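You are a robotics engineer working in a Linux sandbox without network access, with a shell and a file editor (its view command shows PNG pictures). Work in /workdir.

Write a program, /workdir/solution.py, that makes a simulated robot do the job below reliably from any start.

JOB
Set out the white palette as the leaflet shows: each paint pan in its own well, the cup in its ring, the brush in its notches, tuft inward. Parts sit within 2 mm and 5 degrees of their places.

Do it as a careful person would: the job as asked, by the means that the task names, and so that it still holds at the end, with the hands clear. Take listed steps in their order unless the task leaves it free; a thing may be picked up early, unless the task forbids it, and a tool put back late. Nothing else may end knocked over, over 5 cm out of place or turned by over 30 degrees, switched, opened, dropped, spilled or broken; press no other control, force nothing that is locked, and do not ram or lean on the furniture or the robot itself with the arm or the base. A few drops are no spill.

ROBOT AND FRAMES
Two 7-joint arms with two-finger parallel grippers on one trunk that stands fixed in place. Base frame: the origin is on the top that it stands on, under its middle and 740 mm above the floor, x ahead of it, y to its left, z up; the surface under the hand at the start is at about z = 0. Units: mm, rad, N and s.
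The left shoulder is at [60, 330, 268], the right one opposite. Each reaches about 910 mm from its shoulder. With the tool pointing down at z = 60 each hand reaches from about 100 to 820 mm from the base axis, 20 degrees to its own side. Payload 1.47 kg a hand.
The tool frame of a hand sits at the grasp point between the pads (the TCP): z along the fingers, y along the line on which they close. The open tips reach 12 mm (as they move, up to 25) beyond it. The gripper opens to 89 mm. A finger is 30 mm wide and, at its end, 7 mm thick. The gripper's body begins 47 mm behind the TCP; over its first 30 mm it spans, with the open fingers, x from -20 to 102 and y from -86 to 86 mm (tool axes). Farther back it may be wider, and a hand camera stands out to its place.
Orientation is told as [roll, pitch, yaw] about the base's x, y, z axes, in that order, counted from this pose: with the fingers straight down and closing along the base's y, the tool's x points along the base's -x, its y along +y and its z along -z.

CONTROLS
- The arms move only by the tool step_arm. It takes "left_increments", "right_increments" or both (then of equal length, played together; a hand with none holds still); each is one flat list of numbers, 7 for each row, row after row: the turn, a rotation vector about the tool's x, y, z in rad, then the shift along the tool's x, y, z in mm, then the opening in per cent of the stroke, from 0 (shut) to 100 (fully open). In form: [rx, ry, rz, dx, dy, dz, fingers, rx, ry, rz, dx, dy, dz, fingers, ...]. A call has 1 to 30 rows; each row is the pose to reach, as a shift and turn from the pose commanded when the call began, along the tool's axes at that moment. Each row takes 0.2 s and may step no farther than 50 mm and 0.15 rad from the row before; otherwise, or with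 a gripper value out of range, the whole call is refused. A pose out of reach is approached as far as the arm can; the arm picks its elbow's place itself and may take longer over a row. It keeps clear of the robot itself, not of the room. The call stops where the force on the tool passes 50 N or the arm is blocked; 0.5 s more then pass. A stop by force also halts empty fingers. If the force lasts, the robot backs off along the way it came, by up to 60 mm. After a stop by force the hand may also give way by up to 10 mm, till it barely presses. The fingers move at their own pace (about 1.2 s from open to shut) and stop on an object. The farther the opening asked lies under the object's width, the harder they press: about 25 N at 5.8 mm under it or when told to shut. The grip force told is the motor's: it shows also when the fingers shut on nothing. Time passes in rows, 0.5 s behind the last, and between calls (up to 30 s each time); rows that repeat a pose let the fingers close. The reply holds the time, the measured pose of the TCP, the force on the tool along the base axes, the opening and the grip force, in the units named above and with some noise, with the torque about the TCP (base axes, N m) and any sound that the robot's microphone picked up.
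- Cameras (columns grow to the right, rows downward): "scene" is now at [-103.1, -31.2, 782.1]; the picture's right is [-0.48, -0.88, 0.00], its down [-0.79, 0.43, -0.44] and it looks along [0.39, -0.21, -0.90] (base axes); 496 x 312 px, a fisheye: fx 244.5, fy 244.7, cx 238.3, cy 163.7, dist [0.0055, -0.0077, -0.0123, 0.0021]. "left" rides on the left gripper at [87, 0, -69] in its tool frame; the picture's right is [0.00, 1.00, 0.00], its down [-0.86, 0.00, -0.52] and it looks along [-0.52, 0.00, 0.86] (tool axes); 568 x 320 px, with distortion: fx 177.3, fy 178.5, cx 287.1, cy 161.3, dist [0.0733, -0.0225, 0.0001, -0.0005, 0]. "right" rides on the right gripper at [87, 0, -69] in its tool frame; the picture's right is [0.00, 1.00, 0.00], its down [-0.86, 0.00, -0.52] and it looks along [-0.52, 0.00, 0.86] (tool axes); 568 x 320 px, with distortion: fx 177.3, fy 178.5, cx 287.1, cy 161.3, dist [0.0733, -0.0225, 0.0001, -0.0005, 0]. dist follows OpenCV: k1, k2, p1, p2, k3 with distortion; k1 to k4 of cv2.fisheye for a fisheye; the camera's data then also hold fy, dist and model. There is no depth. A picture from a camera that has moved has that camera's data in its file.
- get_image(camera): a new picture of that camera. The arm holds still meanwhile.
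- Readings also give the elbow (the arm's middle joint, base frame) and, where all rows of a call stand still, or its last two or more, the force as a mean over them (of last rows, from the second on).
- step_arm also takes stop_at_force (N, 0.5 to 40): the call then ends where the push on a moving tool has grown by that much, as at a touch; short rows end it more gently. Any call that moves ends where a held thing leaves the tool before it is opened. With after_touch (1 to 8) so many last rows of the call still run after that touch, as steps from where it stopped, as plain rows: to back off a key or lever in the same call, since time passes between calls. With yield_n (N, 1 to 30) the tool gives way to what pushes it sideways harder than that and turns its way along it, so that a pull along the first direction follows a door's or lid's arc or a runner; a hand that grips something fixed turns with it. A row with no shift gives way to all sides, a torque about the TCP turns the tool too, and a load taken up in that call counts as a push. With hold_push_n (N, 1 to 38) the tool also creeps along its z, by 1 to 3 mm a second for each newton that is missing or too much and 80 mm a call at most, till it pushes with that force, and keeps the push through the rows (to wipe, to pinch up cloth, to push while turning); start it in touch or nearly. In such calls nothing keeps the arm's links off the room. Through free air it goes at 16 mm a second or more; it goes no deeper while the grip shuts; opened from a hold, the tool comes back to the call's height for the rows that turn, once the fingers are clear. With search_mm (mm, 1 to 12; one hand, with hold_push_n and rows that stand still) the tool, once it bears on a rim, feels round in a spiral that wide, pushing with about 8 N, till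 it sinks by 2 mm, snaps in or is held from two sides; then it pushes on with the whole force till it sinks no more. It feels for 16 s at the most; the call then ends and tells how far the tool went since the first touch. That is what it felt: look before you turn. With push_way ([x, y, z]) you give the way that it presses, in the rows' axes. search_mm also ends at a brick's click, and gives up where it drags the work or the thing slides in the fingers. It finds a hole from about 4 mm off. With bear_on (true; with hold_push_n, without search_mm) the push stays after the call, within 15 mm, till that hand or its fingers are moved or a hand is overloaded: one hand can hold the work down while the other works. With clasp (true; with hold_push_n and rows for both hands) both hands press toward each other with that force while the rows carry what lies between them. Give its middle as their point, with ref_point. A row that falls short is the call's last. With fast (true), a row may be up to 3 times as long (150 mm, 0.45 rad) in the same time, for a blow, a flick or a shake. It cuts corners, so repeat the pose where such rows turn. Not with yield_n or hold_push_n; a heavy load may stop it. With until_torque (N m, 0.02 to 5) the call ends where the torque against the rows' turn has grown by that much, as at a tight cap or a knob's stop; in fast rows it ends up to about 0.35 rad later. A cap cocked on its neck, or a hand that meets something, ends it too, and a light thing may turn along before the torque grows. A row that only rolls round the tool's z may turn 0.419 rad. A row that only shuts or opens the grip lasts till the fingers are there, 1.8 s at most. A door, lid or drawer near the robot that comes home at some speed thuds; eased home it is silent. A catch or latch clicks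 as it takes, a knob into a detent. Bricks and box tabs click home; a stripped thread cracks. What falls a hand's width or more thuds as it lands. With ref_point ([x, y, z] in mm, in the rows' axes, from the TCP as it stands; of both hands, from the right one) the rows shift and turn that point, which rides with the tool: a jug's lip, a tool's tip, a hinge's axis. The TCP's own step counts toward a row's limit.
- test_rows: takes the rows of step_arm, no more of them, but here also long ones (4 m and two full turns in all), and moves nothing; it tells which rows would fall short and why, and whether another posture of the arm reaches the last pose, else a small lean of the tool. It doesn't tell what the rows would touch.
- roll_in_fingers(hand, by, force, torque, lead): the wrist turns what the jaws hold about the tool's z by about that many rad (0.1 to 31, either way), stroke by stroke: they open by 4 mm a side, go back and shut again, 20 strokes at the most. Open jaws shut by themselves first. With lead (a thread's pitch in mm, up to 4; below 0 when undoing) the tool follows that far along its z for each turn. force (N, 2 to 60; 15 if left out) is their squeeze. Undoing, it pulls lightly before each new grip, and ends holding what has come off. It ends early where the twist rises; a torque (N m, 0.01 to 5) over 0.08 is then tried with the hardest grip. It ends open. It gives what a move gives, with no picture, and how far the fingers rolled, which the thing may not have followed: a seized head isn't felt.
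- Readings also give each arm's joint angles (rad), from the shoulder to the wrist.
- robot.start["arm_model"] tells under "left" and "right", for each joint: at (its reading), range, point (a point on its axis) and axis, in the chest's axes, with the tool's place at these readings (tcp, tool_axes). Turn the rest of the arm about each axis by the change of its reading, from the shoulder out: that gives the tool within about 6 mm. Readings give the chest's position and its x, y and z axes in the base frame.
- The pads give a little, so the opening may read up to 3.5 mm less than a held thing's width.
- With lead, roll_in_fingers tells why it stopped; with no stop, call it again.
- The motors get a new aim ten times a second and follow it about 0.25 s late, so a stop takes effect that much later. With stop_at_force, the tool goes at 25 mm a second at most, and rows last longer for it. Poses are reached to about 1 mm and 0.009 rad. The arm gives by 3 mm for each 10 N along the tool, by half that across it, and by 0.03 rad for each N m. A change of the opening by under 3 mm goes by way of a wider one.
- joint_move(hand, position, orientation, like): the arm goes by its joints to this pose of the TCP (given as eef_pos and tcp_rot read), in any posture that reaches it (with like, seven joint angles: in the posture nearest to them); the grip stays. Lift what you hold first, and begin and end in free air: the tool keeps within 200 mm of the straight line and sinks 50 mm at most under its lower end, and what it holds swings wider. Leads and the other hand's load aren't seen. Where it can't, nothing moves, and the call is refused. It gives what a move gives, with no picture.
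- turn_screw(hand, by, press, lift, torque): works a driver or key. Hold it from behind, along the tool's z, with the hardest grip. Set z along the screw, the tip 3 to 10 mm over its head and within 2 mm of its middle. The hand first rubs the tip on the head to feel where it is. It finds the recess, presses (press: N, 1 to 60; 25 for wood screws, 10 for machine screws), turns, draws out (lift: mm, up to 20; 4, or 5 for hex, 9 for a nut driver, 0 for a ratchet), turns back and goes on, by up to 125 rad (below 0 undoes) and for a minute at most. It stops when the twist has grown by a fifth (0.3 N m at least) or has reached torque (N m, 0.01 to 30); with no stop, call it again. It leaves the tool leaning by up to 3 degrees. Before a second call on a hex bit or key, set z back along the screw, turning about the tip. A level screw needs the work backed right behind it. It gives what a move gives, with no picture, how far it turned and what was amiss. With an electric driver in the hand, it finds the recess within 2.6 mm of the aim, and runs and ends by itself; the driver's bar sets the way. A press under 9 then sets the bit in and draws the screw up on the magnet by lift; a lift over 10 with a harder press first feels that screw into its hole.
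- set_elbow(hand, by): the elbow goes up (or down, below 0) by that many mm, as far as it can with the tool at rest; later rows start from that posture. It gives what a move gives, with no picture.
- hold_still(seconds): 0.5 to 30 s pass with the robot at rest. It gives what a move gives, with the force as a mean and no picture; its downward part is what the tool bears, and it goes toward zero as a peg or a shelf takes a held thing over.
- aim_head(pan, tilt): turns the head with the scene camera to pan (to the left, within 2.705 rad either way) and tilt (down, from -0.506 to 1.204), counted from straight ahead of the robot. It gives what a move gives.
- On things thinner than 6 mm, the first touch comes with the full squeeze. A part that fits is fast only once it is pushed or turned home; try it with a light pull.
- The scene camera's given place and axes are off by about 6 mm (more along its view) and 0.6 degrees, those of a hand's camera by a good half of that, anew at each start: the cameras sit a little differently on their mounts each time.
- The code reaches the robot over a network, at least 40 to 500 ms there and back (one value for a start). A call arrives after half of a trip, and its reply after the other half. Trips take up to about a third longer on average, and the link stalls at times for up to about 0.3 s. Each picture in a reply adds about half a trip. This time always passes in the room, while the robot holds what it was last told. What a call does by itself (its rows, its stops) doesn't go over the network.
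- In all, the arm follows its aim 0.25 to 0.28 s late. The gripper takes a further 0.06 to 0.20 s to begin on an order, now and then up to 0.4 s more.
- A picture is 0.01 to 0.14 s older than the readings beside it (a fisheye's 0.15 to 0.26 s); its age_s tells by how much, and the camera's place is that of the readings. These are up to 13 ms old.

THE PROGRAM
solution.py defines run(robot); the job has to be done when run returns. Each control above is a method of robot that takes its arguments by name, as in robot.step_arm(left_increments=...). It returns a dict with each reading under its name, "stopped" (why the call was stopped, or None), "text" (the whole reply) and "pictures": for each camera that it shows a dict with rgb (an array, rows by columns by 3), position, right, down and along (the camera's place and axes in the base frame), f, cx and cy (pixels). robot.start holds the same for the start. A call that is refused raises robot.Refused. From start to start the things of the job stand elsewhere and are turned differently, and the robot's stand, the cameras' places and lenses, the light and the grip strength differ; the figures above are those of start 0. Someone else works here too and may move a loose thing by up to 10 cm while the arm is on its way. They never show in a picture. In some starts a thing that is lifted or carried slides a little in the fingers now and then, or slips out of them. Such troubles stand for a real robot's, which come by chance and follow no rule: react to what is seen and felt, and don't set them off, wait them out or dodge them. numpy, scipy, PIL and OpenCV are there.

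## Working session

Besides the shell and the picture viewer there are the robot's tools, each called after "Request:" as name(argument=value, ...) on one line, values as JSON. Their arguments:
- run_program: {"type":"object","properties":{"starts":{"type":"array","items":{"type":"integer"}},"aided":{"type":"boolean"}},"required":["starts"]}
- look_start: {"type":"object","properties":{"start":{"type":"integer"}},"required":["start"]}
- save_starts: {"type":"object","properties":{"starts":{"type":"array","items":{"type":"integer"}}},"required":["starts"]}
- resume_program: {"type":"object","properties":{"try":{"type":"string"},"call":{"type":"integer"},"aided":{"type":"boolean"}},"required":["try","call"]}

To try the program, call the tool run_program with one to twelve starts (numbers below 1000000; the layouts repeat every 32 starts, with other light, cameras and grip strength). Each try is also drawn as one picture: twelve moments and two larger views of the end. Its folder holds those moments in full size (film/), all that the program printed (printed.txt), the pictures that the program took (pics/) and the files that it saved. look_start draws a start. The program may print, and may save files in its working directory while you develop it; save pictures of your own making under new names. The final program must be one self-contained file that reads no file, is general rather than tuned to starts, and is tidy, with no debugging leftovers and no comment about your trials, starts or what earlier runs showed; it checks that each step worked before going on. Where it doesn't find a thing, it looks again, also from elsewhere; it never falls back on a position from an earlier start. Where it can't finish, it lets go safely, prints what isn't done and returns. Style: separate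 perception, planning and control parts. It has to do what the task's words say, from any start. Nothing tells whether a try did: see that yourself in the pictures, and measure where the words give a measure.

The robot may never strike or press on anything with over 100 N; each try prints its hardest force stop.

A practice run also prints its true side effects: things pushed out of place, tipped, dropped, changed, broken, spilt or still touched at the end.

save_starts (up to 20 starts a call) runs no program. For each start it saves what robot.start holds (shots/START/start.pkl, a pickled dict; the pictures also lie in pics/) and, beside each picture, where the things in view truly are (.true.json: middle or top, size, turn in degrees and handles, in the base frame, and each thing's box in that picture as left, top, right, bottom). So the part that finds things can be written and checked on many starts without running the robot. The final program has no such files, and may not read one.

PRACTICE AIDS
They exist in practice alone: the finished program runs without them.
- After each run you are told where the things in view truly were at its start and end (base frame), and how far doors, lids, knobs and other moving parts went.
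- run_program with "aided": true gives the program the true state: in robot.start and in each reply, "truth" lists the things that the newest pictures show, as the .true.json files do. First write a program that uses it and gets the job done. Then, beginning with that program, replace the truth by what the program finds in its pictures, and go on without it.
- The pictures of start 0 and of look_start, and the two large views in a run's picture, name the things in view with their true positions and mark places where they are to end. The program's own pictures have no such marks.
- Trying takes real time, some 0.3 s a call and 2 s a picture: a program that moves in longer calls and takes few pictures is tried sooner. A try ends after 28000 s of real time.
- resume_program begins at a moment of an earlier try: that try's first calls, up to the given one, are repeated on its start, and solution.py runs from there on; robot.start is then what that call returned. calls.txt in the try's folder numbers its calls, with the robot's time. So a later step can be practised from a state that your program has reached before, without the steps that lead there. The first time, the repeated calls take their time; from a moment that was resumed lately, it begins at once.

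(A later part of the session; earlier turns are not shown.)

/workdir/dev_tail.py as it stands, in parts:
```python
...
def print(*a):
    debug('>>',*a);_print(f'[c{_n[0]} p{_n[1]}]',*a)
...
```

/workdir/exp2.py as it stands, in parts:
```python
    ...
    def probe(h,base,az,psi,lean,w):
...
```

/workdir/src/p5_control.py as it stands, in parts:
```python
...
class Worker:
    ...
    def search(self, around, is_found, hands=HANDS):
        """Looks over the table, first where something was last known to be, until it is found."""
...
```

Request:
run_program(starts=[1], aided=true)

```text
start 1: the program ran to its end; ended at 240 s after 333 calls; force stops 0; side effects: none; picture: runs/012_start1/film.png
truly, at the start (base frame, mm): watercolour palette middle [244.0, 27.0, 15.0], turned 179.0 degrees; yellow paint pan middle [140.0, 218.0, 6.0], turned -106.0 degrees; orange paint pan middle [259.0, 162.0, 6.0], turned 179.0 degrees; red paint pan middle [249.0, -226.0, 6.0], turned 147.0 degrees; pink paint pan middle [140.0, 286.0, 6.0], turned 168.0 degrees; purple paint pan middle [289.0, -127.0, 6.0], turned 9.0 degrees; blue paint pan middle [120.0, -203.0, 6.0], turned 121.0 degrees; teal paint pan middle [371.0, -266.0, 6.0], turned 135.0 degrees; green paint pan middle [193.0, -112.0, 6.0], turned -121.0 degrees; beige paint pan middle [257.0, 366.0, 6.0], turned 159.0 degrees; brown paint pan middle [240.0, 276.0, 6.0], turned -107.0 degrees; grey paint pan middle [363.0, 250.0, 6.0], turned -151.0 degrees; black paint pan middle [436.0, -188.0, 6.0], turned -129.0 degrees; small water cup middle [322.0, 382.0, 17.0], turned -94.0 degrees; watercolour brush middle [347.0, -149.0, 15.0], turned 0.0 degrees; palette leaflet middle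 [555.0, 69.0, 133.0], turned -79.0 degrees
truly, at the end (base frame, mm): watercolour palette middle [244.0, 27.0, 15.0], turned 179.0 degrees; yellow paint pan middle [140.0, 218.0, 6.0], turned -106.0 degrees; orange paint pan middle [259.0, 162.0, 6.0], turned 179.0 degrees; red paint pan middle [249.0, -226.0, 6.0], turned 147.0 degrees; pink paint pan middle [140.0, 286.0, 6.0], turned 168.0 degrees; purple paint pan middle [289.0, -127.0, 6.0], turned 9.0 degrees; blue paint pan middle [120.0, -203.0, 6.0], turned 121.0 degrees; teal paint pan middle [371.0, -266.0, 6.0], turned 135.0 degrees; green paint pan middle [193.0, -112.0, 6.0], turned -121.0 degrees; beige paint pan middle [257.0, 366.0, 6.0], turned 159.0 degrees; brown paint pan middle [240.0, 276.0, 6.0], turned -107.0 degrees; grey paint pan middle [363.0, 250.0, 6.0], turned -151.0 degrees; black paint pan middle [436.0, -188.0, 6.0], turned -129.0 degrees; small water cup middle [322.0, 382.0, 17.0], turned -94.0 degrees; watercolour brush middle [347.0, -149.0, 15.0], turned 0.0 degrees; palette leaflet middle [555.0, 69.0, 133.0], turned -79.0 degrees
```

```bash
cd /workdir; python - <<'E'
import pickle,re,numpy as np
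O=pickle.load(open('runs/012_start1/probe.pkl','rb'))
print(len(O));print(O[2][6]);print(O[40][6]);print(O[-3][6])
ds=np.r_[230,np.arange(180,67,-4)]
tab={}
for h,b,az,psi,lean,w,t,ql,qr in O:
    m=re.search(r'row (\d+)[^(]*\(row (\d+): ([^;]*)',t)
    s='ok' if not m else '%d%s'%(ds[int(m[2])-1],'' if 'body' in m[3] else '?')
    tab.setdefault((h,w),{}).setdefault(psi,{})[lean]=s
for k,T in tab.items():
    print(k,'   '.join('%4d'%l for l in next(iter(T.values()))))
    for psi,r in T.items(): print('%12d'%psi,'   '.join('%4s'%x for x in r.values()))
print(set(re.findall(r'\(row \d+: ([^;]*)',' '.join(o[6] for o in O))))
E
```

```text
264
right hand would fall short: row 9, 10, 11, 12, 13, 14, 15, 16, 17, 18, 19, 20, 21, 22, 23, 24, 25, 26, 27, 28, 29, 30 (row 9: the arm would meet the robot's body; short by 6.0 mm and 0.0 rad; no clear posture reaches the last pose from here)
right hand would fall short: row 7, 8, 9, 10, 11, 12, 13, 14, 15, 16, 17, 18, 19, 20, 21, 22, 23, 24, 25, 26, 27, 28, 29, 30 (row 7: the arm would meet the other arm; short by 6.0 mm and 0.0 rad; no clear posture reaches the last pose from here)
left hand would fall short: row 17, 18, 19, 20, 21, 22, 23, 24, 25, 26, 27, 28, 29, 30 (row 17: the arm would meet the robot's body; short by 7.0 mm and 0.0 rad; no clear posture reaches the last pose from here)
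('right', 33)  -25      0     12     25     35     45     55     65
           0 230?    172    152    124    100     88     88     88
          15 230?    164    148    124    104     92     92     92
          30 230?    144    132    116    100    100    100     96
          45 180?   128?    116    108    104    100    100    100
          60 180?    136    128    120    108    104   152?   230?
          75 160?    144    140    132    128   172?   230?   230?
          90 136?    144    144    144    140   230?   230?   230?
         105  124    140    144    148   156?   230?   230?   230?
         120  104   136?   144?   152?   160?   230?   230?   230?
         135  100   124?   140?   160?   176?   230?   230?   230?
         150   96   124?   152?   180?   180?   230?   230?   230?
         165   92   124?   164?   180?   230?   230?   230?   230?
         180   92   124?   172?   230?   230?   230?   230?   230?
         195   96   124?   172?   230?   230?   230?   230?   230?
         210  100   124?   172?   230?   230?   230?   230?   230?
         225  104   124?   172?   180?   230?   230?   230?   230?
         240  116    136   164?   180?   180?    156   164?    160
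         255  132    144   152?   160?    144    144    144    140
         270  144    144   140?    140    132    124    116    180
         285  148    140    132    124    112    104    104    100
         300 144?   128?    120    108    104    100    104    100
         315 156?   124?    116    112    100    100     96     96
         330 180?    152    140    124    104     96     92     92
         345 180?    172    152    128    100     88     88     84
('right', 60)    0     45
           0  172     88
          30  144    104
          60  144    116
          90  152   230?
         120 132?   230?
         150 124?   230?
         180 124?   230?
         210 124?   230?
         240  140   168?
         270  152    128
         300 128?    112
         330  152     92
('left', 33)    0     25     45    -25
           0  180    144     88    230
          30  176    116     96   230?
          60  172    120    104    180
          90  172    144    140    140
         120  172   180?    156    104
         150  172   230?   230?     96
         180  172   230?   230?     92
         210  172   230?   230?    100
         240  172   180?    152    120
         270  172    136    128    144
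         300  172   108?    100   180?
         330  180    120     92   230?
{'joint 7 at its end (1 is at the shoulder)', 'the arm is stretched', 'joint 4, 7 at its end (1 is at the shoulder)', 'the arm would meet the other arm', "the arm would meet the robot's body", 'joint 4 at its end (1 is at the shoulder)'}
```

```bash
cd /workdir; ls; wc -l src/*; cat build.sh; cat dev_tail.py; cat src/p0_job.py
```

```text
__pycache__
ba0.py
ba1.py
ba2.py
base_explore.py
build.sh
cam.py
col0.py
dev_tail.py
dump.py
exp1.py
exp2.py
leaf.py
lib.py
logm.py
mont.py
old_explore7.py
pics
rep.py
runs
shots
solution.py
sph.py
src
src_bak1
start0
t1.py
t10.py
t11.py
t12.py
t13.py
t2.py
t3.py
t4.py
t5.py
t6.py
t7.py
t8.py
t9.py
t_det.py
t_pal.py
t_plan.py
t_room.py
v
x0.pkl
  169 src/p0_job.py
  312 src/p1_see.py
  130 src/p2_palette.py
  256 src/p3_scene.py
  369 src/p4_plan.py
  510 src/p5_control.py
 1746 total
#!/bin/bash
cd /workdir
if [ "$1" = final ]; then cat src/p*.py | grep -v '^ *debug(' > solution.py; else cat src/p*.py dev_tail.py > solution.py; fi
python -m py_compile solution.py && wc -l solution.py


import pickle, time, traceback
np.set_printoptions(precision=1, suppress=True, linewidth=200)
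_n=[0,0]
_T=[None];LIMIT=750
def debug(*a):
    open('debug.txt','a').write(f'[c{_n[0]} p{_n[1]}] '+' '.join(str(x) for x in a)+'\n')
_print=print
def print(*a):
    debug('>>',*a);_print(f'[c{_n[0]} p{_n[1]}]',*a)
class Rec:
    def __init__(s,r): s.r=r;s.start=r.start;s.Refused=r.Refused
    def __getattr__(s,name):
        def f(**kw):
            _n[0]+=1
            try: rep=getattr(s.r,name)(**kw)
            except s.Refused as e:
                debug('REFUSED',name,str(e)[:300]);raise
            if name=='get_image': _T[0]=rep.get('truth')
            if name=='test_rows':
                if 'every row' not in rep['text'] and LIMIT<9000: debug('TEST',rep['text'][:300])
            elif name!='get_image':
                h=kw.get('hand') or ('left' if 'left_increments' in kw else 'right')
                dq=abs(np.array(kw['like'])-rep[h+'_joint angles']).max() if 'like' in kw else 0
                snd=[l for l in rep['text'].split('\n') if 'sound' in l.lower() or 'heard' in l.lower()]
                open('moves.txt','a').write(f"[c{_n[0]} p{_n[1]}] t{rep['clock']} {name} {h} {rep[h+'_eef_pos']} w{rep[h+'_gripper_width']} F{rep[h+'_ft_force']} q{rep[h+'_joint angles']} dq{dq:.2f} {rep['stopped'] or ''} {snd or ''}\n")
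                if dq>.3: debug('POSTURE',h,round(dq,2))
                if snd: debug('SOUND',snd)
                if _n[0]>LIMIT: raise RuntimeError('limit')
                if rep['stopped'] and kw.get('stop_at_force')!=3: debug('STOP',name,h,rep[h+'_eef_pos'],rep['stopped'][:120])
            return rep
        return f
_view=Rig.view
def _logged(self,camera,picture=None):
    v=_view(self,camera,picture);w=_W[0]
    pickle.dump(dict(cam=camera,pic=v.picture,last={k:x for k,x in self.readings.items() if k not in('pictures','arm_model')},lens=v.lens.copy(),load=v.load,held=self.loads.get(camera) and self.loads[camera].pose,
        palette=w.scene.palette,seated=set(w.scene.seated),things=[(['pan','cup','brush'][[PAN,CUP,BRUSH].index(t.kind)],t.pose,t.tones[:]) for t in w.scene.things],call=_n[0],truth=_T[0]),open('views.pkl','ab'))
    _n[1]+=1;return v
Rig.view=_logged
_W=[None]
_take=Worker.take
def _t(self,name,thing,grip):
    debug('TAKE',name,thing.pose[:3,3],round(yaw_of(thing.pose)),grip.take.hand,'w',grip.width,'lean',round(tilt_of(grip.take.tool@TOOL_DOWN)),'cost',round(grip.take.cost,1),round(grip.put.cost,1),'things',len(self.scene.things))
    return _take(self,name,thing,grip)
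Worker.take=_t
def run(robot):
    t0=time.process_time();_W[0]=Worker(Rec(robot))
    try: _W[0].work()
    except Exception: print(traceback.format_exc())
    sc=_W[0].scene
    if sc.palette is not None: print('palette',sc.palette[:2,3],round(yaw_of(sc.palette),1),'cpu',round(time.process_time()-t0),'clock',_W[0].rig.readings['clock'])
"""Sets out the watercolour palette as its leaflet shows.

Lengths are in mm and poses are 4x4 matrices. Joint angles are in rad, other angles in degrees.
"""
import contextlib
import copy
import functools
import itertools
from dataclasses import dataclass, field

import cv2
import numpy as np
from numpy.linalg import inv, norm
from scipy import ndimage, optimize, special
from scipy.sparse.csgraph import dijkstra
from scipy.spatial.distance import cdist
from scipy.spatial.transform import Rotation


# ======================================================================================
# Geometry and the job
# ======================================================================================

def pose(x=0.0, y=0.0, z=0.0, yaw=0.0, pitch=0.0):
    matrix = np.eye(4)
    matrix[:3, :3] = Rotation.from_euler("ZY", [yaw, pitch], degrees=True).as_matrix()
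    matrix[:3, 3] = x, y, z
    return matrix


def twist(shift, turn):
    """The pose made of a shift and a rotation vector in rad."""
    matrix = np.eye(4)
    matrix[:3, :3] = Rotation.from_rotvec(turn).as_matrix()
    matrix[:3, 3] = shift
    return matrix


def carry(frame, points):
    return np.asarray(points, float) @ frame[:3, :3].T + frame[:3, 3]


def raised(frame, height):
    return pose(z=height) @ frame


def yaw_of(frame):
    return np.degrees(np.arctan2(frame[1, 0], frame[0, 0]))


def tilt_of(frame):
    return np.degrees(np.arccos(np.clip(frame[2, 2], -1, 1)))


def apart(a, b):
    """Level distance between two poses."""
    return norm(a[:2, 3] - b[:2, 3])


def unit(vectors):
    return vectors / (norm(vectors, axis=-1, keepdims=True) + 1e-12)


def box(length, width, low, high, x=0.0, y=0.0):
    return np.array([(x + i * length / 2, y + j * width / 2, z)
                     for z in (low, high) for i in (-1, 1) for j in (-1, 1)])


def drum(radius, *heights, count=28):
    angles = np.arange(count) * 2 * np.pi / count
    return np.array([(radius * np.cos(a), radius * np.sin(a), z) for z in heights for a in angles])


def spindle(*sections):
    """Points on a round body along x, from its (x, radius) sections."""
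    return np.vstack([drum(radius, x, count=12)[:, [2, 0, 1]] for x, radius in sections])


@dataclass(eq=False)
class Kind:
    """The shape of a sort of part and the ways to hold it, in the part's own frame."""
    layers: list        # convex patches of one colour each, in the order in which they are drawn
    shape: np.ndarray   # corners of its convex hull
    balls: np.ndarray   # spheres (x, y, z, radius) that cover it
    grips: list         # (yaw of the tool, width between the pads)
    alike: list         # yaws that leave the part as it was
    grip_x: float       # where along x it is held
    tips: float         # height of the fingertips in a grip
    top: float
    lying: float        # height of its origin when it lies on a flat surface
    sink: float         # depth of its seat in the palette
    leeway: tuple       # distance and angle by which it may be seen off its place
    shading: float      # how far brightness counts beside hue when it is matched to a picture

    def body(self, frame):
        return carry(frame, self.shape)


PAN = Kind(layers=[box(19, 30, 0, 10.5), box(19, 30, 10.5, 10.5), box(16.6, 27.6, 10.5, 11)],
           shape=box(19, 30, 0, 11), balls=np.array([[0, -6, 5, 14], [0, 6, 5, 14]]),
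           grips=[(90, 19), (0, 30)], alike=[0, 180],
           grip_x=0, tips=5.5, top=10.5, lying=0, sink=4, leeway=(2.0, 7), shading=1.0)
CUP = Kind(layers=[drum(20, 26, 34), drum(20, 34), drum(17.8, 34)],
           shape=drum(20, 0, 34), balls=np.array([[0, 0, 17, 26]]),
           grips=[(0, 40)], alike=list(range(0, 360, 30)),
           grip_x=0, tips=14, top=34, lying=0, sink=5, leeway=(2.5, 7), shading=0.2)
BRUSH = Kind(layers=[spindle((56, 3.2), (64, 3.8), (79.5, 0.4)),
                     spindle((-79.5, 2.2), (-62.5, 4.5), (36, 4.5)), spindle((36, 4.5), (56, 3.3))],
             shape=spindle((-79.5, 2.2), (-62.5, 4.5), (64, 4.5), (79.5, 0.4)),
             balls=np.array([[x, 0, 0, 8] for x in range(-75, 76, 15)]),
             grips=[(0, 9), (180, 9)], alike=[0],
             grip_x=-12, tips=-7, top=4.5, lying=4.5, sink=6.5, leeway=(1.3, 3), shading=0.15)

# Colours in a picture that is balanced on the table; the paints stand in the leaflet's order.
TABLE_COLOUR = np.array([82.0, 104.0, 94.0])
WHITE = np.array([215.0, 220.0, 222.0])
PAINTS = {"yellow": (217, 197, 54), "orange": (222, 108, 56), "red": (189, 62, 64),
          "pink": (220, 122, 168), "purple": (114, 76, 168), "blue": (64, 80, 176),
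          "teal": (63, 164, 179), "green": (80, 147, 83), "beige": (200, 172, 126),
          "brown": (97, 65, 55), "grey": (130, 137, 148), "black": (58, 59, 62)}

# The palette's frame lies under its middle, with x toward the ring and y toward the notches.
PLATE_LENGTH, PLATE_WIDTH, PLATE_TOP = 270.0, 150.0, 16.0
WELL_SIZE, PAINT_SIZE = (20.3, 31.3), (16.6, 27.6)
MIXING_WELL = (90.0, 50.0, PLATE_TOP, 68.4, 34.4)
PALETTE_BODY = [box(PLATE_LENGTH, PLATE_WIDTH, 0, PLATE_TOP),
                box(8, 22, 0, 30, -90, 52), box(8, 22, 0, 30, -20, 52),
                drum(25, 0, 21) + [103, -26, 0]]
PLACES = {name: pose(-112 + 33 * (i % 6), -50 * (i // 6), 12) for i, name in enumerate(PAINTS)}
PLACES.update(cup=pose(103, -26, 16), brush=pose(-43, 52, 28))
KINDS = {**dict.fromkeys(PAINTS, PAN), "cup": CUP, "brush": BRUSH}

HANDS = ("left", "right")
CAMERA_MOUNT = np.array([87.0, 0.0, -69.0])
CAMERA_SLANT = 31.1
TOOL_DOWN = np.diag([-1.0, 1.0, -1.0, 1.0])
STROKE = 89.0


def tip_depth(opening):
    """How far the fingertips reach beyond the TCP."""
    return np.interp(opening, [0, 8, 20, 30, 36, 45, 62, 89],
                     [24.6, 25.1, 25.3, 24.9, 24.6, 23.7, 20.8, 12.2])


def turned_like(kind, found, wanted):
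    """Of the poses that a part's symmetry makes the same, the one nearest to the wanted one."""
    yaw = yaw_of(inv(found) @ wanted)
    period = 360 / len(kind.alike)
    return found @ pose(yaw=yaw if kind is CUP else period * round(yaw / period))


def squared(held, meant):
    """A part's pose in the tool's frame after the pads have centred it and turned it square."""
    square = meant.copy()
    square[[0, 2], 3] = held[[0, 2], 3]
    return square


def difference(a, b):
    """Distance and angle between two poses."""
    offset = inv(a) @ b
    return norm(offset[:3, 3]), np.degrees(Rotation.from_matrix(offset[:3, :3]).magnitude())


def is_near(a, b, distance, angle):
    return all(np.less(difference(a, b), (distance, angle)))
```

```bash
cd /workdir; cat src/p1*.py; cat src/p2*.py
```

```text
# ======================================================================================
# Perception
# ======================================================================================

# A lens holds a camera's corrections: shift, turn, share of the focal length, centre.
LENS_SPREAD = np.array([3, 3, 7, 0.007, 0.007, 0.007, 0.01, 2, 2])


def finger_blocks(opening):
    """Convex blocks that cover both fingers, in the tool's frame."""
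    inner, tip = opening / 2, tip_depth(opening)
    blocks = [box(30, 8, tip - 20, tip, y=inner + 4), box(32, 13, tip - 62, tip - 18, y=inner + 6.5),
              np.vstack([box(38, 16, tip - 62, tip - 44, y=inner + 11), box(38, 56, -88, -78, y=inner / 2 + 34)])]
    return blocks + [block * [1, -1, 1] for block in blocks]


class View:
    """A picture with its camera; for a hand's camera also the tool's pose, its opening and its load."""

    def __init__(self, picture, lens=None, tool=None, opening=None, load=()):
        self.picture = picture
        self.rgb = picture["rgb"].astype(np.float32)
        self.axes = np.array([picture["right"], picture["down"], picture["along"]])
        self.origin = np.array(picture["position"])
        self.lens = np.zeros(len(LENS_SPREAD)) if lens is None else lens
        self.tool, self.load = tool, list(load)
        self.palette = None     # its pose, if this view gave it
        self.hidden = np.zeros(self.rgb.shape[:2], bool)
        if tool is not None:
            self.hidden = self.cover([carry(tool, block) for block in finger_blocks(opening)], 2)
            self.hidden[-20:] = True

    def seen_in(self, frame):
        """The same view with its camera's place given in another frame."""
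        view = copy.copy(self)
        view.origin, view.axes = carry(inv(frame), self.origin), self.axes @ frame[:3, :3]
        return view

    def rays(self, points, lens=None):
        """Points in the camera's frame."""
        lens = self.lens if lens is None else lens
        local = (np.asarray(points, float) - self.origin) @ self.axes.T - lens[:3]
        return local @ Rotation.from_rotvec(lens[3:6]).as_matrix()

    def optics(self, lens=None):
        lens = self.lens if lens is None else lens
        picture = self.picture
        return (np.array([picture["f"], picture["fy"]]) * (1 + lens[6]),
                np.array([picture["cx"], picture["cy"]]) + lens[7:9])

    def project(self, points, lens=None):
        """Pixels of points; those behind the camera land far outside the picture."""
        ray, k = self.rays(points, lens), self.picture["dist"]
        if self.picture["model"] == "fisheye":
            angle = np.arctan2(norm(ray[..., :2], axis=-1, keepdims=True), ray[..., 2:])
            flat = unit(ray[..., :2]) * angle * np.polyval([*k[3::-1], 1], np.minimum(angle, 1.3) ** 2)
        else:
            flat = ray[..., :2] / np.maximum(ray[..., 2:], 1.0)
            square = np.minimum((flat ** 2).sum(-1, keepdims=True), 3.2)
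            skew = np.array([k[3], k[2]])
            flat = flat * (np.polyval([k[4], k[1], k[0], 1], square) + 2 * (flat @ skew)[..., None]) + square * skew
        focal, centre = self.optics(lens)
        return flat * focal + centre

    def straighten(self, pixels):
        """Where a pinhole camera would show these pixels of a hand's camera."""
        focal, centre = self.optics()
        flat = ((pixels - centre) / focal)[:, None]
        return cv2.undistortPoints(flat, np.eye(3), np.asarray(self.picture["dist"], float))[:, 0] * focal[0]

    def pinhole(self, points):
        ray = self.rays(points)
        return ray[:, :2] / np.maximum(ray[:, 2:], 1.0) * self.optics()[0][0]

    def cover(self, bodies, margin=0):
        """Mask of the pixels that convex bodies cover."""
        mask = np.zeros(self.rgb.shape[:2], np.uint8)
        for body in bodies:
            corners = np.clip(self.project(body), -3000, 3000).round().astype(np.int32)
            cv2.fillConvexPoly(mask, cv2.convexHull(corners), 1)
        return cv2.dilate(mask, cv2.getStructuringElement(cv2.MORPH_ELLIPSE, (2 * margin + 1,) * 2)) > 0

    def sample(self, image, points):
        """An image's values at a grid of points; zero outside the picture."""
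        pixels = np.clip(self.project(points), -9, 9999).astype(np.float32)
        return cv2.remap(image.astype(np.float32), pixels[..., 0], pixels[..., 1], cv2.INTER_LINEAR)

    def shows(self, points):
        return self.sample(~self.hidden, np.reshape(points, (1, -1, 3)))[0] > 0.99

    def table_share(self, points):
        return self.sample(self.table, np.reshape(points, (1, -1, 3))).mean()

    def shows_bare(self, corners):
        """Whether an area of the table is bare, as far as the fingers and their load leave it in sight."""
        area = self.cover([corners], 2) & ~self.hidden & ~self.cover(self.load, 4)
        return self.table[area].sum() >= 0.8 * area.sum()

    def surroundings(self, reach, cell):
        """A grid over the table below the camera."""
        return Grid(self.origin[:2] - reach, self.origin[:2] + reach, cell)

    def range_to(self, frame):
        return norm(frame[:3, 3] - self.origin)

    def table(self):
        """Mask of the bare green table."""
        level = np.log(cv2.GaussianBlur(self.rgb, (0, 0), 1.0) + 4)
        green = level[..., 1] - (level[..., 0] + level[..., 2]) / 2
        warmth = level[..., 0] - level[..., 2]
        mask = (green > 0.085) & (green < 0.27) & (level[..., 1] > np.log(26)) & ~self.hidden
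        return mask & (abs(warmth - np.median(warmth[mask])) < 0.13) if mask.any() else mask

    def balanced(self):
        """The picture with its colour cast and exposure taken out by the table's colour."""
        return self.rgb * TABLE_COLOUR / np.median(self.rgb[self.table], axis=0) if self.table.any() else self.rgb

    def spline(self):
        return ndimage.spline_filter(self.rgb.mean(axis=2, dtype=float))


class Grid:
    """A level grid of points over the table: rows along x, columns along y."""

    def __init__(self, low, high, cell):
        self.low, self.cell = np.array(low, float), cell
        self.xy = np.stack(np.meshgrid(*[np.arange(a, b, cell) for a, b in zip(low, high)], indexing="ij"), -1)
        self.shape = self.xy.shape[:2]

    def at(self, height):
        return np.dstack([self.xy, np.full(self.shape, height)])

    def read(self, values, points):
        """The values of the cells under points."""
        cells = np.clip(((points[..., :2] - self.low) / self.cell).round().astype(int), 0, np.array(self.shape) - 1)
        return values[cells[..., 0], cells[..., 1]]

    def footprint(self, body, margin=0.0):
        mask = np.zeros(self.shape, np.uint8)
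        corners = cv2.convexHull(((body[:, :2] - self.low) / self.cell)[:, ::-1].round().astype(np.int32))
        cv2.fillConvexPoly(mask, corners, 1)
        cv2.polylines(mask, [corners], True, 1, 1 + 2 * round(margin / self.cell))
        return mask > 0


# ---- Parts ---------------------------------------------------------------------------

ON_SURFACE = (8, 8, 0, 0, 0, 25)
AT_ANY_HEIGHT = (8, 8, 10, 0, 0, 25)
ANYHOW = (8, 8, 10, 10, 10, 25)


@dataclass
class Fit:
    pose: np.ndarray
    colours: np.ndarray     # of the kind's layers, in the last view
    score: float            # share of the patch's contrast that the shape explains


def weigh(kind, differences):
    return differences - (1 - kind.shading) * differences.mean(axis=1, keepdims=True)


class Patch:
    """The pixels of a view on and around a part, and the background behind it."""

    def __init__(self, view, kind, frame, blur, band, masked):
        self.view = view
        bodies = [carry(frame, layer) for layer in kind.layers]
        usable = ~(view.hidden | view.cover(masked, 1))
        body = view.cover(bodies, band - 1)
        rows, columns = np.nonzero(view.cover(bodies, band) & usable)
        image = cv2.GaussianBlur(view.balanced, (0, 0), blur) if blur else view.balanced
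        outside = (usable & ~body).astype(np.float32)
        spread = cv2.GaussianBlur(np.dstack([image * outside[..., None], outside]), (0, 0), 3)[rows, columns]
        self.seen = image[rows, columns]
        self.background = (spread[:, :3] + 1e-3 * TABLE_COLOUR) / (spread[:, 3:] + 1e-3)
        self.size = len(rows)
        self.pixels = view.straighten(np.c_[columns, rows].astype(float)) if self.size else None

    def match(self, kind, frame, softness):
        """Draws the part with the colours that fit best; gives what is left over, and the colours."""
        shares = np.ones((self.size, 1))
        for layer in kind.layers:
            corners = self.view.pinhole(carry(frame, layer))
            corners = corners[cv2.convexHull(corners.astype(np.float32), returnPoints=False)[:, 0]]
            inward = unit(np.roll(corners, -1, axis=0) - corners) @ [[0, 1], [-1, 0]]
            depth = (self.pixels @ inward.T - (corners * inward).sum(1)).min(axis=1, keepdims=True)
            covered = special.ndtr(depth / softness)
            shares = np.hstack([shares * (1 - covered), covered])
        wanted = self.seen - shares[:, :1] * self.background
        colours = np.linalg.solve(shares.T @ shares + 0.02 * np.eye(shares.shape[1]), shares.T @ wanted)
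        return weigh(kind, wanted - shares @ colours), colours[1:]


def fit_part(kind, views, guess, spread=ON_SURFACE, axes=None, masked=(), rough=True):
    """Moves a part's pose until its drawing matches the views; None if they don't show it.

    spread tells how far it may shift along and turn about the axes (its own, unless given).
    """
    spread = np.array(spread, float)
    spread[3] *= kind is not BRUSH
    spread[5] *= kind is not CUP
    free = np.flatnonzero(spread)
    pivot = guess.copy()
    pivot[:3, :3] = (guess if axes is None else axes)[:3, :3]
    pivot[:3, 3] = carry(guess, [0, 0, kind.top])
    hold = inv(pivot) @ guess

    def placed(x):
        change = np.zeros(6)
        change[free] = x[:-1]
        return pivot @ twist(change[:3], np.radians(change[3:])) @ hold

    def errors(x):
        frame = placed(x)
        left = [patch.match(kind, frame, np.hypot(x[-1], blur))[0].ravel() / 12 for patch in patches]
        return np.concatenate(left + [x[:-1] / spread[free], [(x[-1] - 0.9) * 4]])

    x = np.r_[np.zeros(len(free)), 0.9]
    for blur, band in [(2.0, 7), (0.8, 4), (0, 3)][0 if rough else 1:]:
        patches = [Patch(view, kind, placed(x), blur, band, masked) for view in views]
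        patches = [patch for patch in patches if patch.size > 40]
        if not patches:
            return None
        slopes = lambda x: optimize.approx_fprime(x, errors, 0.02)
        x = optimize.least_squares(errors, x, slopes, loss="soft_l1", ftol=1e-3, max_nfev=12).x
    matches = [patch.match(kind, placed(x), abs(x[-1])) for patch in patches]
    left = sum((rest ** 2).sum() for rest, _ in matches)
    contrast = sum((weigh(kind, patch.seen - patch.background) ** 2).sum() for patch in patches)
    return Fit(placed(x), matches[-1][1], 1 - left / contrast)


def tone(rgb):
    """Lightness, warmth and greenness of colours, scaled so that distances tell paints apart."""
    red, green, blue = np.moveaxis(np.log(np.maximum(rgb, 0) + 15), -1, 0)
    return np.stack([(red + green + blue) / 4, red - blue, 2 * green - red - blue], -1).astype(np.float32)


PAINT_TONES = tone(np.array(list(PAINTS.values())))


def blobs(grid, mask, least_area):
    """Centre, direction, length and width of each connected region of a mask."""
    labels, _ = ndimage.label(mask)
    for label, window in enumerate(ndimage.find_objects(labels), 1):
        cells = grid.xy[window][labels[window] == label]
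        if len(cells) * grid.cell ** 2 >= least_area:
            centre = cells.mean(axis=0)
            _, sizes, (along, _) = np.linalg.svd(cells - centre, full_matrices=False)
            yield centre, along, *(sizes * np.sqrt(12 / len(cells)))


def suggest_pans(view, grid, height):
    """Poses of patches that have a paint's colour and about its size."""
    points = grid.at(height + PAN.top)
    tones = tone(view.sample(cv2.GaussianBlur(view.balanced, (0, 0), 0.6), points))
    references = np.vstack([PAINT_TONES, tone(np.array([TABLE_COLOUR * 0.6, TABLE_COLOUR, TABLE_COLOUR * 1.5, WHITE]))])
    nearest = np.argmin([((tones - reference) ** 2).sum(-1) for reference in references], axis=0)
    nearest[view.sample(~view.hidden, points) < 0.99] = -1
    found = []
    for index in range(len(PAINTS)):
        mask = ndimage.binary_opening(nearest == index, np.ones((4, 4)))
        found += [pose(*centre, height, np.degrees(np.arctan2(along[1], along[0])) + 90)
                  for centre, along, length, width in blobs(grid, mask, 150) if 16 < length < 48 and width < 36]
    return found


def suggest_cups(view, grid, height):
    """Poses of blue rings as wide as the cup's rim."""
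    tones = tone(view.sample(view.balanced, grid.at(height + CUP.top)))
    blue = np.clip(-tones[..., 1] - 0.15, 0, 0.25)
    radius = norm(np.indices((25, 25)) - 12, axis=0) * grid.cell
    rim, inside = (radius > 17) & (radius < 21), radius < 13
    score = cv2.filter2D(blue, -1, (rim / rim.sum() - inside / inside.sum()).astype(np.float32))
    peaks = (score == ndimage.maximum_filter(score, 21)) & (score > 0.06)
    return [pose(*xy, height) for xy in grid.xy[peaks][np.argsort(-score[peaks])[:3]]]


def suggest_brushes(view, grid, height):
    """Poses of slim red bars as long as the handle, each way round."""
    tones = tone(view.sample(view.balanced, grid.at(height)))
    mask = (tones[..., 2] < -0.3) & (tones[..., 1] > 0.15)
    return [pose(*(centre + 21 * way), height, np.degrees(np.arctan2(way[1], way[0])))
            for centre, along, length, width in blobs(grid, mask, 450) if 85 < length < 150 and width < 20
            for way in (along, -along)]


SUGGEST = {PAN: suggest_pans, CUP: suggest_cups, BRUSH: suggest_brushes}


def is_convincing(kind, fit):
    """Whether a fitted shape has the colours of its kind."""
    if fit is None or fit.score < 0.6:
        return False
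    if kind is PAN:
        _, rim, paint = fit.colours
        distances = norm(PAINT_TONES - tone(paint), axis=1)
        colourless = list(PAINTS)[distances.argmin()] in ("grey", "black")
        if colourless and (paint.max() > min(rim.min() - 25, 175) or norm(tone(paint)[1:]) > 0.22):
            return False
        return 70 < rim.min() and rim.max() < 380 and np.ptp(rim) < 0.3 * rim.max() and distances.min() < 0.55
    if kind is CUP:
        _, rim, inside = tone(fit.colours)
        return rim[1] < -0.25 and rim[1] < inside[1] - 0.15 and abs(inside[2]) < 0.2
    _, handle, ferrule = tone(fit.colours)
    return handle[2] < -0.3 and ferrule[1] > 0.2 and ferrule[2] > -0.05


# ---- The palette ---------------------------------------------------------------------

def palette_edges():
    """Points on the plate's outline, its wells' rims and the paints' borders, the way to their dark side, and names."""
    rectangles = [("outline", 0, 0, PLATE_TOP, PLATE_LENGTH, PLATE_WIDTH), ("well", *MIXING_WELL)]
    for name in PAINTS:
        x, y, z = PLACES[name][:3, 3]
        rectangles += [("well", x, y, PLATE_TOP, *WELL_SIZE), (name, x, y, z + PAN.top, *PAINT_SIZE)]
    points, normals, names = [], [], []
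    for name, x, y, z, *size in rectangles:
        for axis, sign in itertools.product((0, 1), (-1, 1)):
            across, along = np.eye(3)[axis] * sign, np.eye(3)[1 - axis]
            for share in np.linspace(-0.5, 0.5, round(size[1 - axis] / 5) + 1)[1:-1]:
                points.append([x, y, z] + across * size[axis] / 2 + along * share * size[1 - axis])
                normals.append(across if name == "outline" else -across)
                names.append(name)
    return np.array(points), np.array(normals), np.array(names)


EDGE_POINTS, EDGE_NORMALS, EDGE_NAMES = palette_edges()
ON_OUTLINE, ON_PAINT = EDGE_NAMES == "outline", np.isin(EDGE_NAMES, list(PAINTS))


@dataclass
class Edges:
    """The palette's edge points that a view should show, and the steps in brightness found for them."""
    chosen: np.ndarray      # indices of the points
    points: np.ndarray      # in the palette's frame
    pixels: np.ndarray      # of the steps
    across: np.ndarray      # their directions
    found: np.ndarray
    noise: np.ndarray       # in pixels

    def misses(self, view, frame, lens):
        return ((view.project(carry(frame, self.points), lens) - self.pixels) * self.across).sum(1)


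@dataclass
class PaletteFit:
    pose: np.ndarray
    lens: np.ndarray
    holds: bool = False
    marks: int = 0          # number of points inside the outline that lie on an edge
    doubt: float = np.inf   # how far the edges leave the pose open, in mm


def find_edges(view, frame, lens, reach, scene):
    """Searches across the palette's edges for the step from bright to dark."""
    points, normals = carry(frame, EDGE_POINTS), EDGE_NORMALS @ frame[:3, :3].T
    pixels = view.project(points, lens)
    along = unit(view.project(points + 0.1 * np.cross([0, 0, 1], normals), lens) - pixels)
    across = along @ [[0, 1], [-1, 0]]
    across *= np.sign(((view.project(points + 0.1 * normals, lens) - pixels) * across).sum(1, keepdims=True))
    side = ON_OUTLINE * ((view.project(points * [1, 1, 0], lens) - pixels) * across).sum(1)
    steps = np.arange(-reach - 2, reach + 2.01, 0.25)
    lines = pixels[:, None] + steps[:, None] * across[:, None]

    def is_clear(bodies):
        mask = (view.hidden | view.cover(bodies, 1)).astype(np.uint8)
        return ~ndimage.map_coordinates(mask, lines.T[::-1], order=0, cval=1).any(axis=0)

    standing, pans = scene.covering(view, frame)
    expected = np.where(ON_PAINT, np.isin(EDGE_NAMES, list(scene.seated)), is_clear(pans)) & is_clear(standing)
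    steep = unit(view.origin - points)[:, 2] > np.where(ON_PAINT, 0.5, 0.35)
    chosen = np.flatnonzero(expected & steep & ((side < 2) | (side > reach + 2)))
    strips = lines[chosen, :, None] + np.array([[-1], [0], [1]]) * along[chosen, None, None]
    profiles = ndimage.map_coordinates(view.spline, strips.T[::-1], mode="nearest", prefilter=False).mean(axis=0).T
    fall = -4 * ndimage.gaussian_filter1d(profiles, 1.5, axis=1, order=1)
    peak = fall[:, 8:-8].argmax(axis=1) + 8
    before, top, after = (fall[np.arange(len(chosen)), peak + i] for i in (-1, 0, 1))
    offsets = steps[peak] + 0.125 * (before - after) / (before - 2 * top + after - 1e-9)
    found = (top > np.where(ON_OUTLINE & (side < 2), 8, 2.5)[chosen]) & (top >= before) & (top >= after)
    # A side of the plate that shows only as a sliver blurs into one step with the top's edge.
    lowered = EDGE_POINTS - np.outer((side > 0) & (side < 2), [0, 0, PLATE_TOP / 2])
    return Edges(chosen, lowered[chosen], pixels[chosen] + offsets[:, None] * across[chosen], across[chosen],
                 found, np.where(ON_PAINT | (side > 0), 0.8, 0.3)[chosen])


def fit_palette(views, guess, scene, reaches=(3, 2, 1.5), free_lens=False):
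    """Moves the palette's pose, and the views' common lens if it is free, until its edges match."""
    spread = np.r_[10, 10, 0.1, LENS_SPREAD if free_lens else []]
    x = np.r_[0, 0, 0, views[0].lens if free_lens else []]

    def state(x):
        return guess @ pose(x[0], x[1], 0, np.degrees(x[2])), x[3:] if free_lens else None

    def misses(x):
        return np.concatenate([edges.misses(view, *state(x)) for view, edges in zip(views, seen)])

    for reach in reaches:
        seen = [find_edges(view, *state(x), reach, scene) for view in views]
        found, noise = np.concatenate([(edges.found, edges.noise) for edges in seen], axis=1)
        if found.sum() < 15:
            return PaletteFit(guess, views[0].lens)
        slopes = optimize.approx_fprime(x, misses, spread * 1e-3) * spread
        miss, step = misses(x), np.zeros(len(x))
        for _ in range(12):
            weights = found / (noise ** 2 + ((miss + slopes @ step) * 1.5 / reach) ** 2)
            normal = slopes.T @ (weights[:, None] * slopes) + np.eye(len(x))
            step = -np.linalg.solve(normal, slopes.T @ (weights * miss) + x / spread)
        x = x + step * spread
    fit = PaletteFit(*state(x), holds=True, doubt=10 * np.sqrt(np.diag(inv(normal))[:2].max()))
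    for view, edges in zip(views, seen):
        hit = edges.found & (abs(edges.misses(view, *state(x))) < 0.6 + edges.noise)
        outer, inner = hit[ON_OUTLINE[edges.chosen]], hit[~ON_OUTLINE[edges.chosen]]
        fit.holds &= outer.sum() >= 0.65 * len(outer) - 1 and inner.sum() >= 0.5 * len(inner) - 1
        fit.marks += inner.sum()
    return fit


def suggest_palettes(view, grid):
    """Poses of white rectangles of the plate's size with table around them, the likeliest first."""
    points = grid.at(PLATE_TOP)
    colours = view.sample(view.balanced * ~view.hidden[..., None], points)
    white = (colours.min(-1) > 125) & (np.ptp(colours, axis=-1) < 0.16 * colours.max(-1))
    contrast = white.astype(np.float32) - view.sample(view.table, points)
    half = round(180 / grid.cell)
    offsets = (np.indices((2 * half + 1,) * 2).transpose(1, 2, 0) - half) * grid.cell
    yaws, scores = np.arange(0, 180, 3), []
    for yaw in yaws:
        depth = (np.array([PLATE_LENGTH, PLATE_WIDTH]) / 2 - abs(offsets @ pose(yaw=yaw)[:2, :2])).min(-1)
        kernel = np.tanh(depth / 3) * np.where(depth > 0, 0.3 + np.exp(-abs(depth) / 12), depth > -22)
        scores.append(cv2.filter2D(contrast, -1, (kernel / abs(kernel).sum()).astype(np.float32),
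                                   borderType=cv2.BORDER_CONSTANT))
    best = np.max(scores, axis=0)
    peaks = (best == ndimage.maximum_filter(best, 25)) & (best > 0.35)
    found = zip(best[peaks], grid.xy[peaks], yaws[np.argmax(scores, axis=0)[peaks]])
    return [pose(*xy, 0, yaw) for _, xy, yaw in sorted(found, key=lambda peak: -peak[0])]
```

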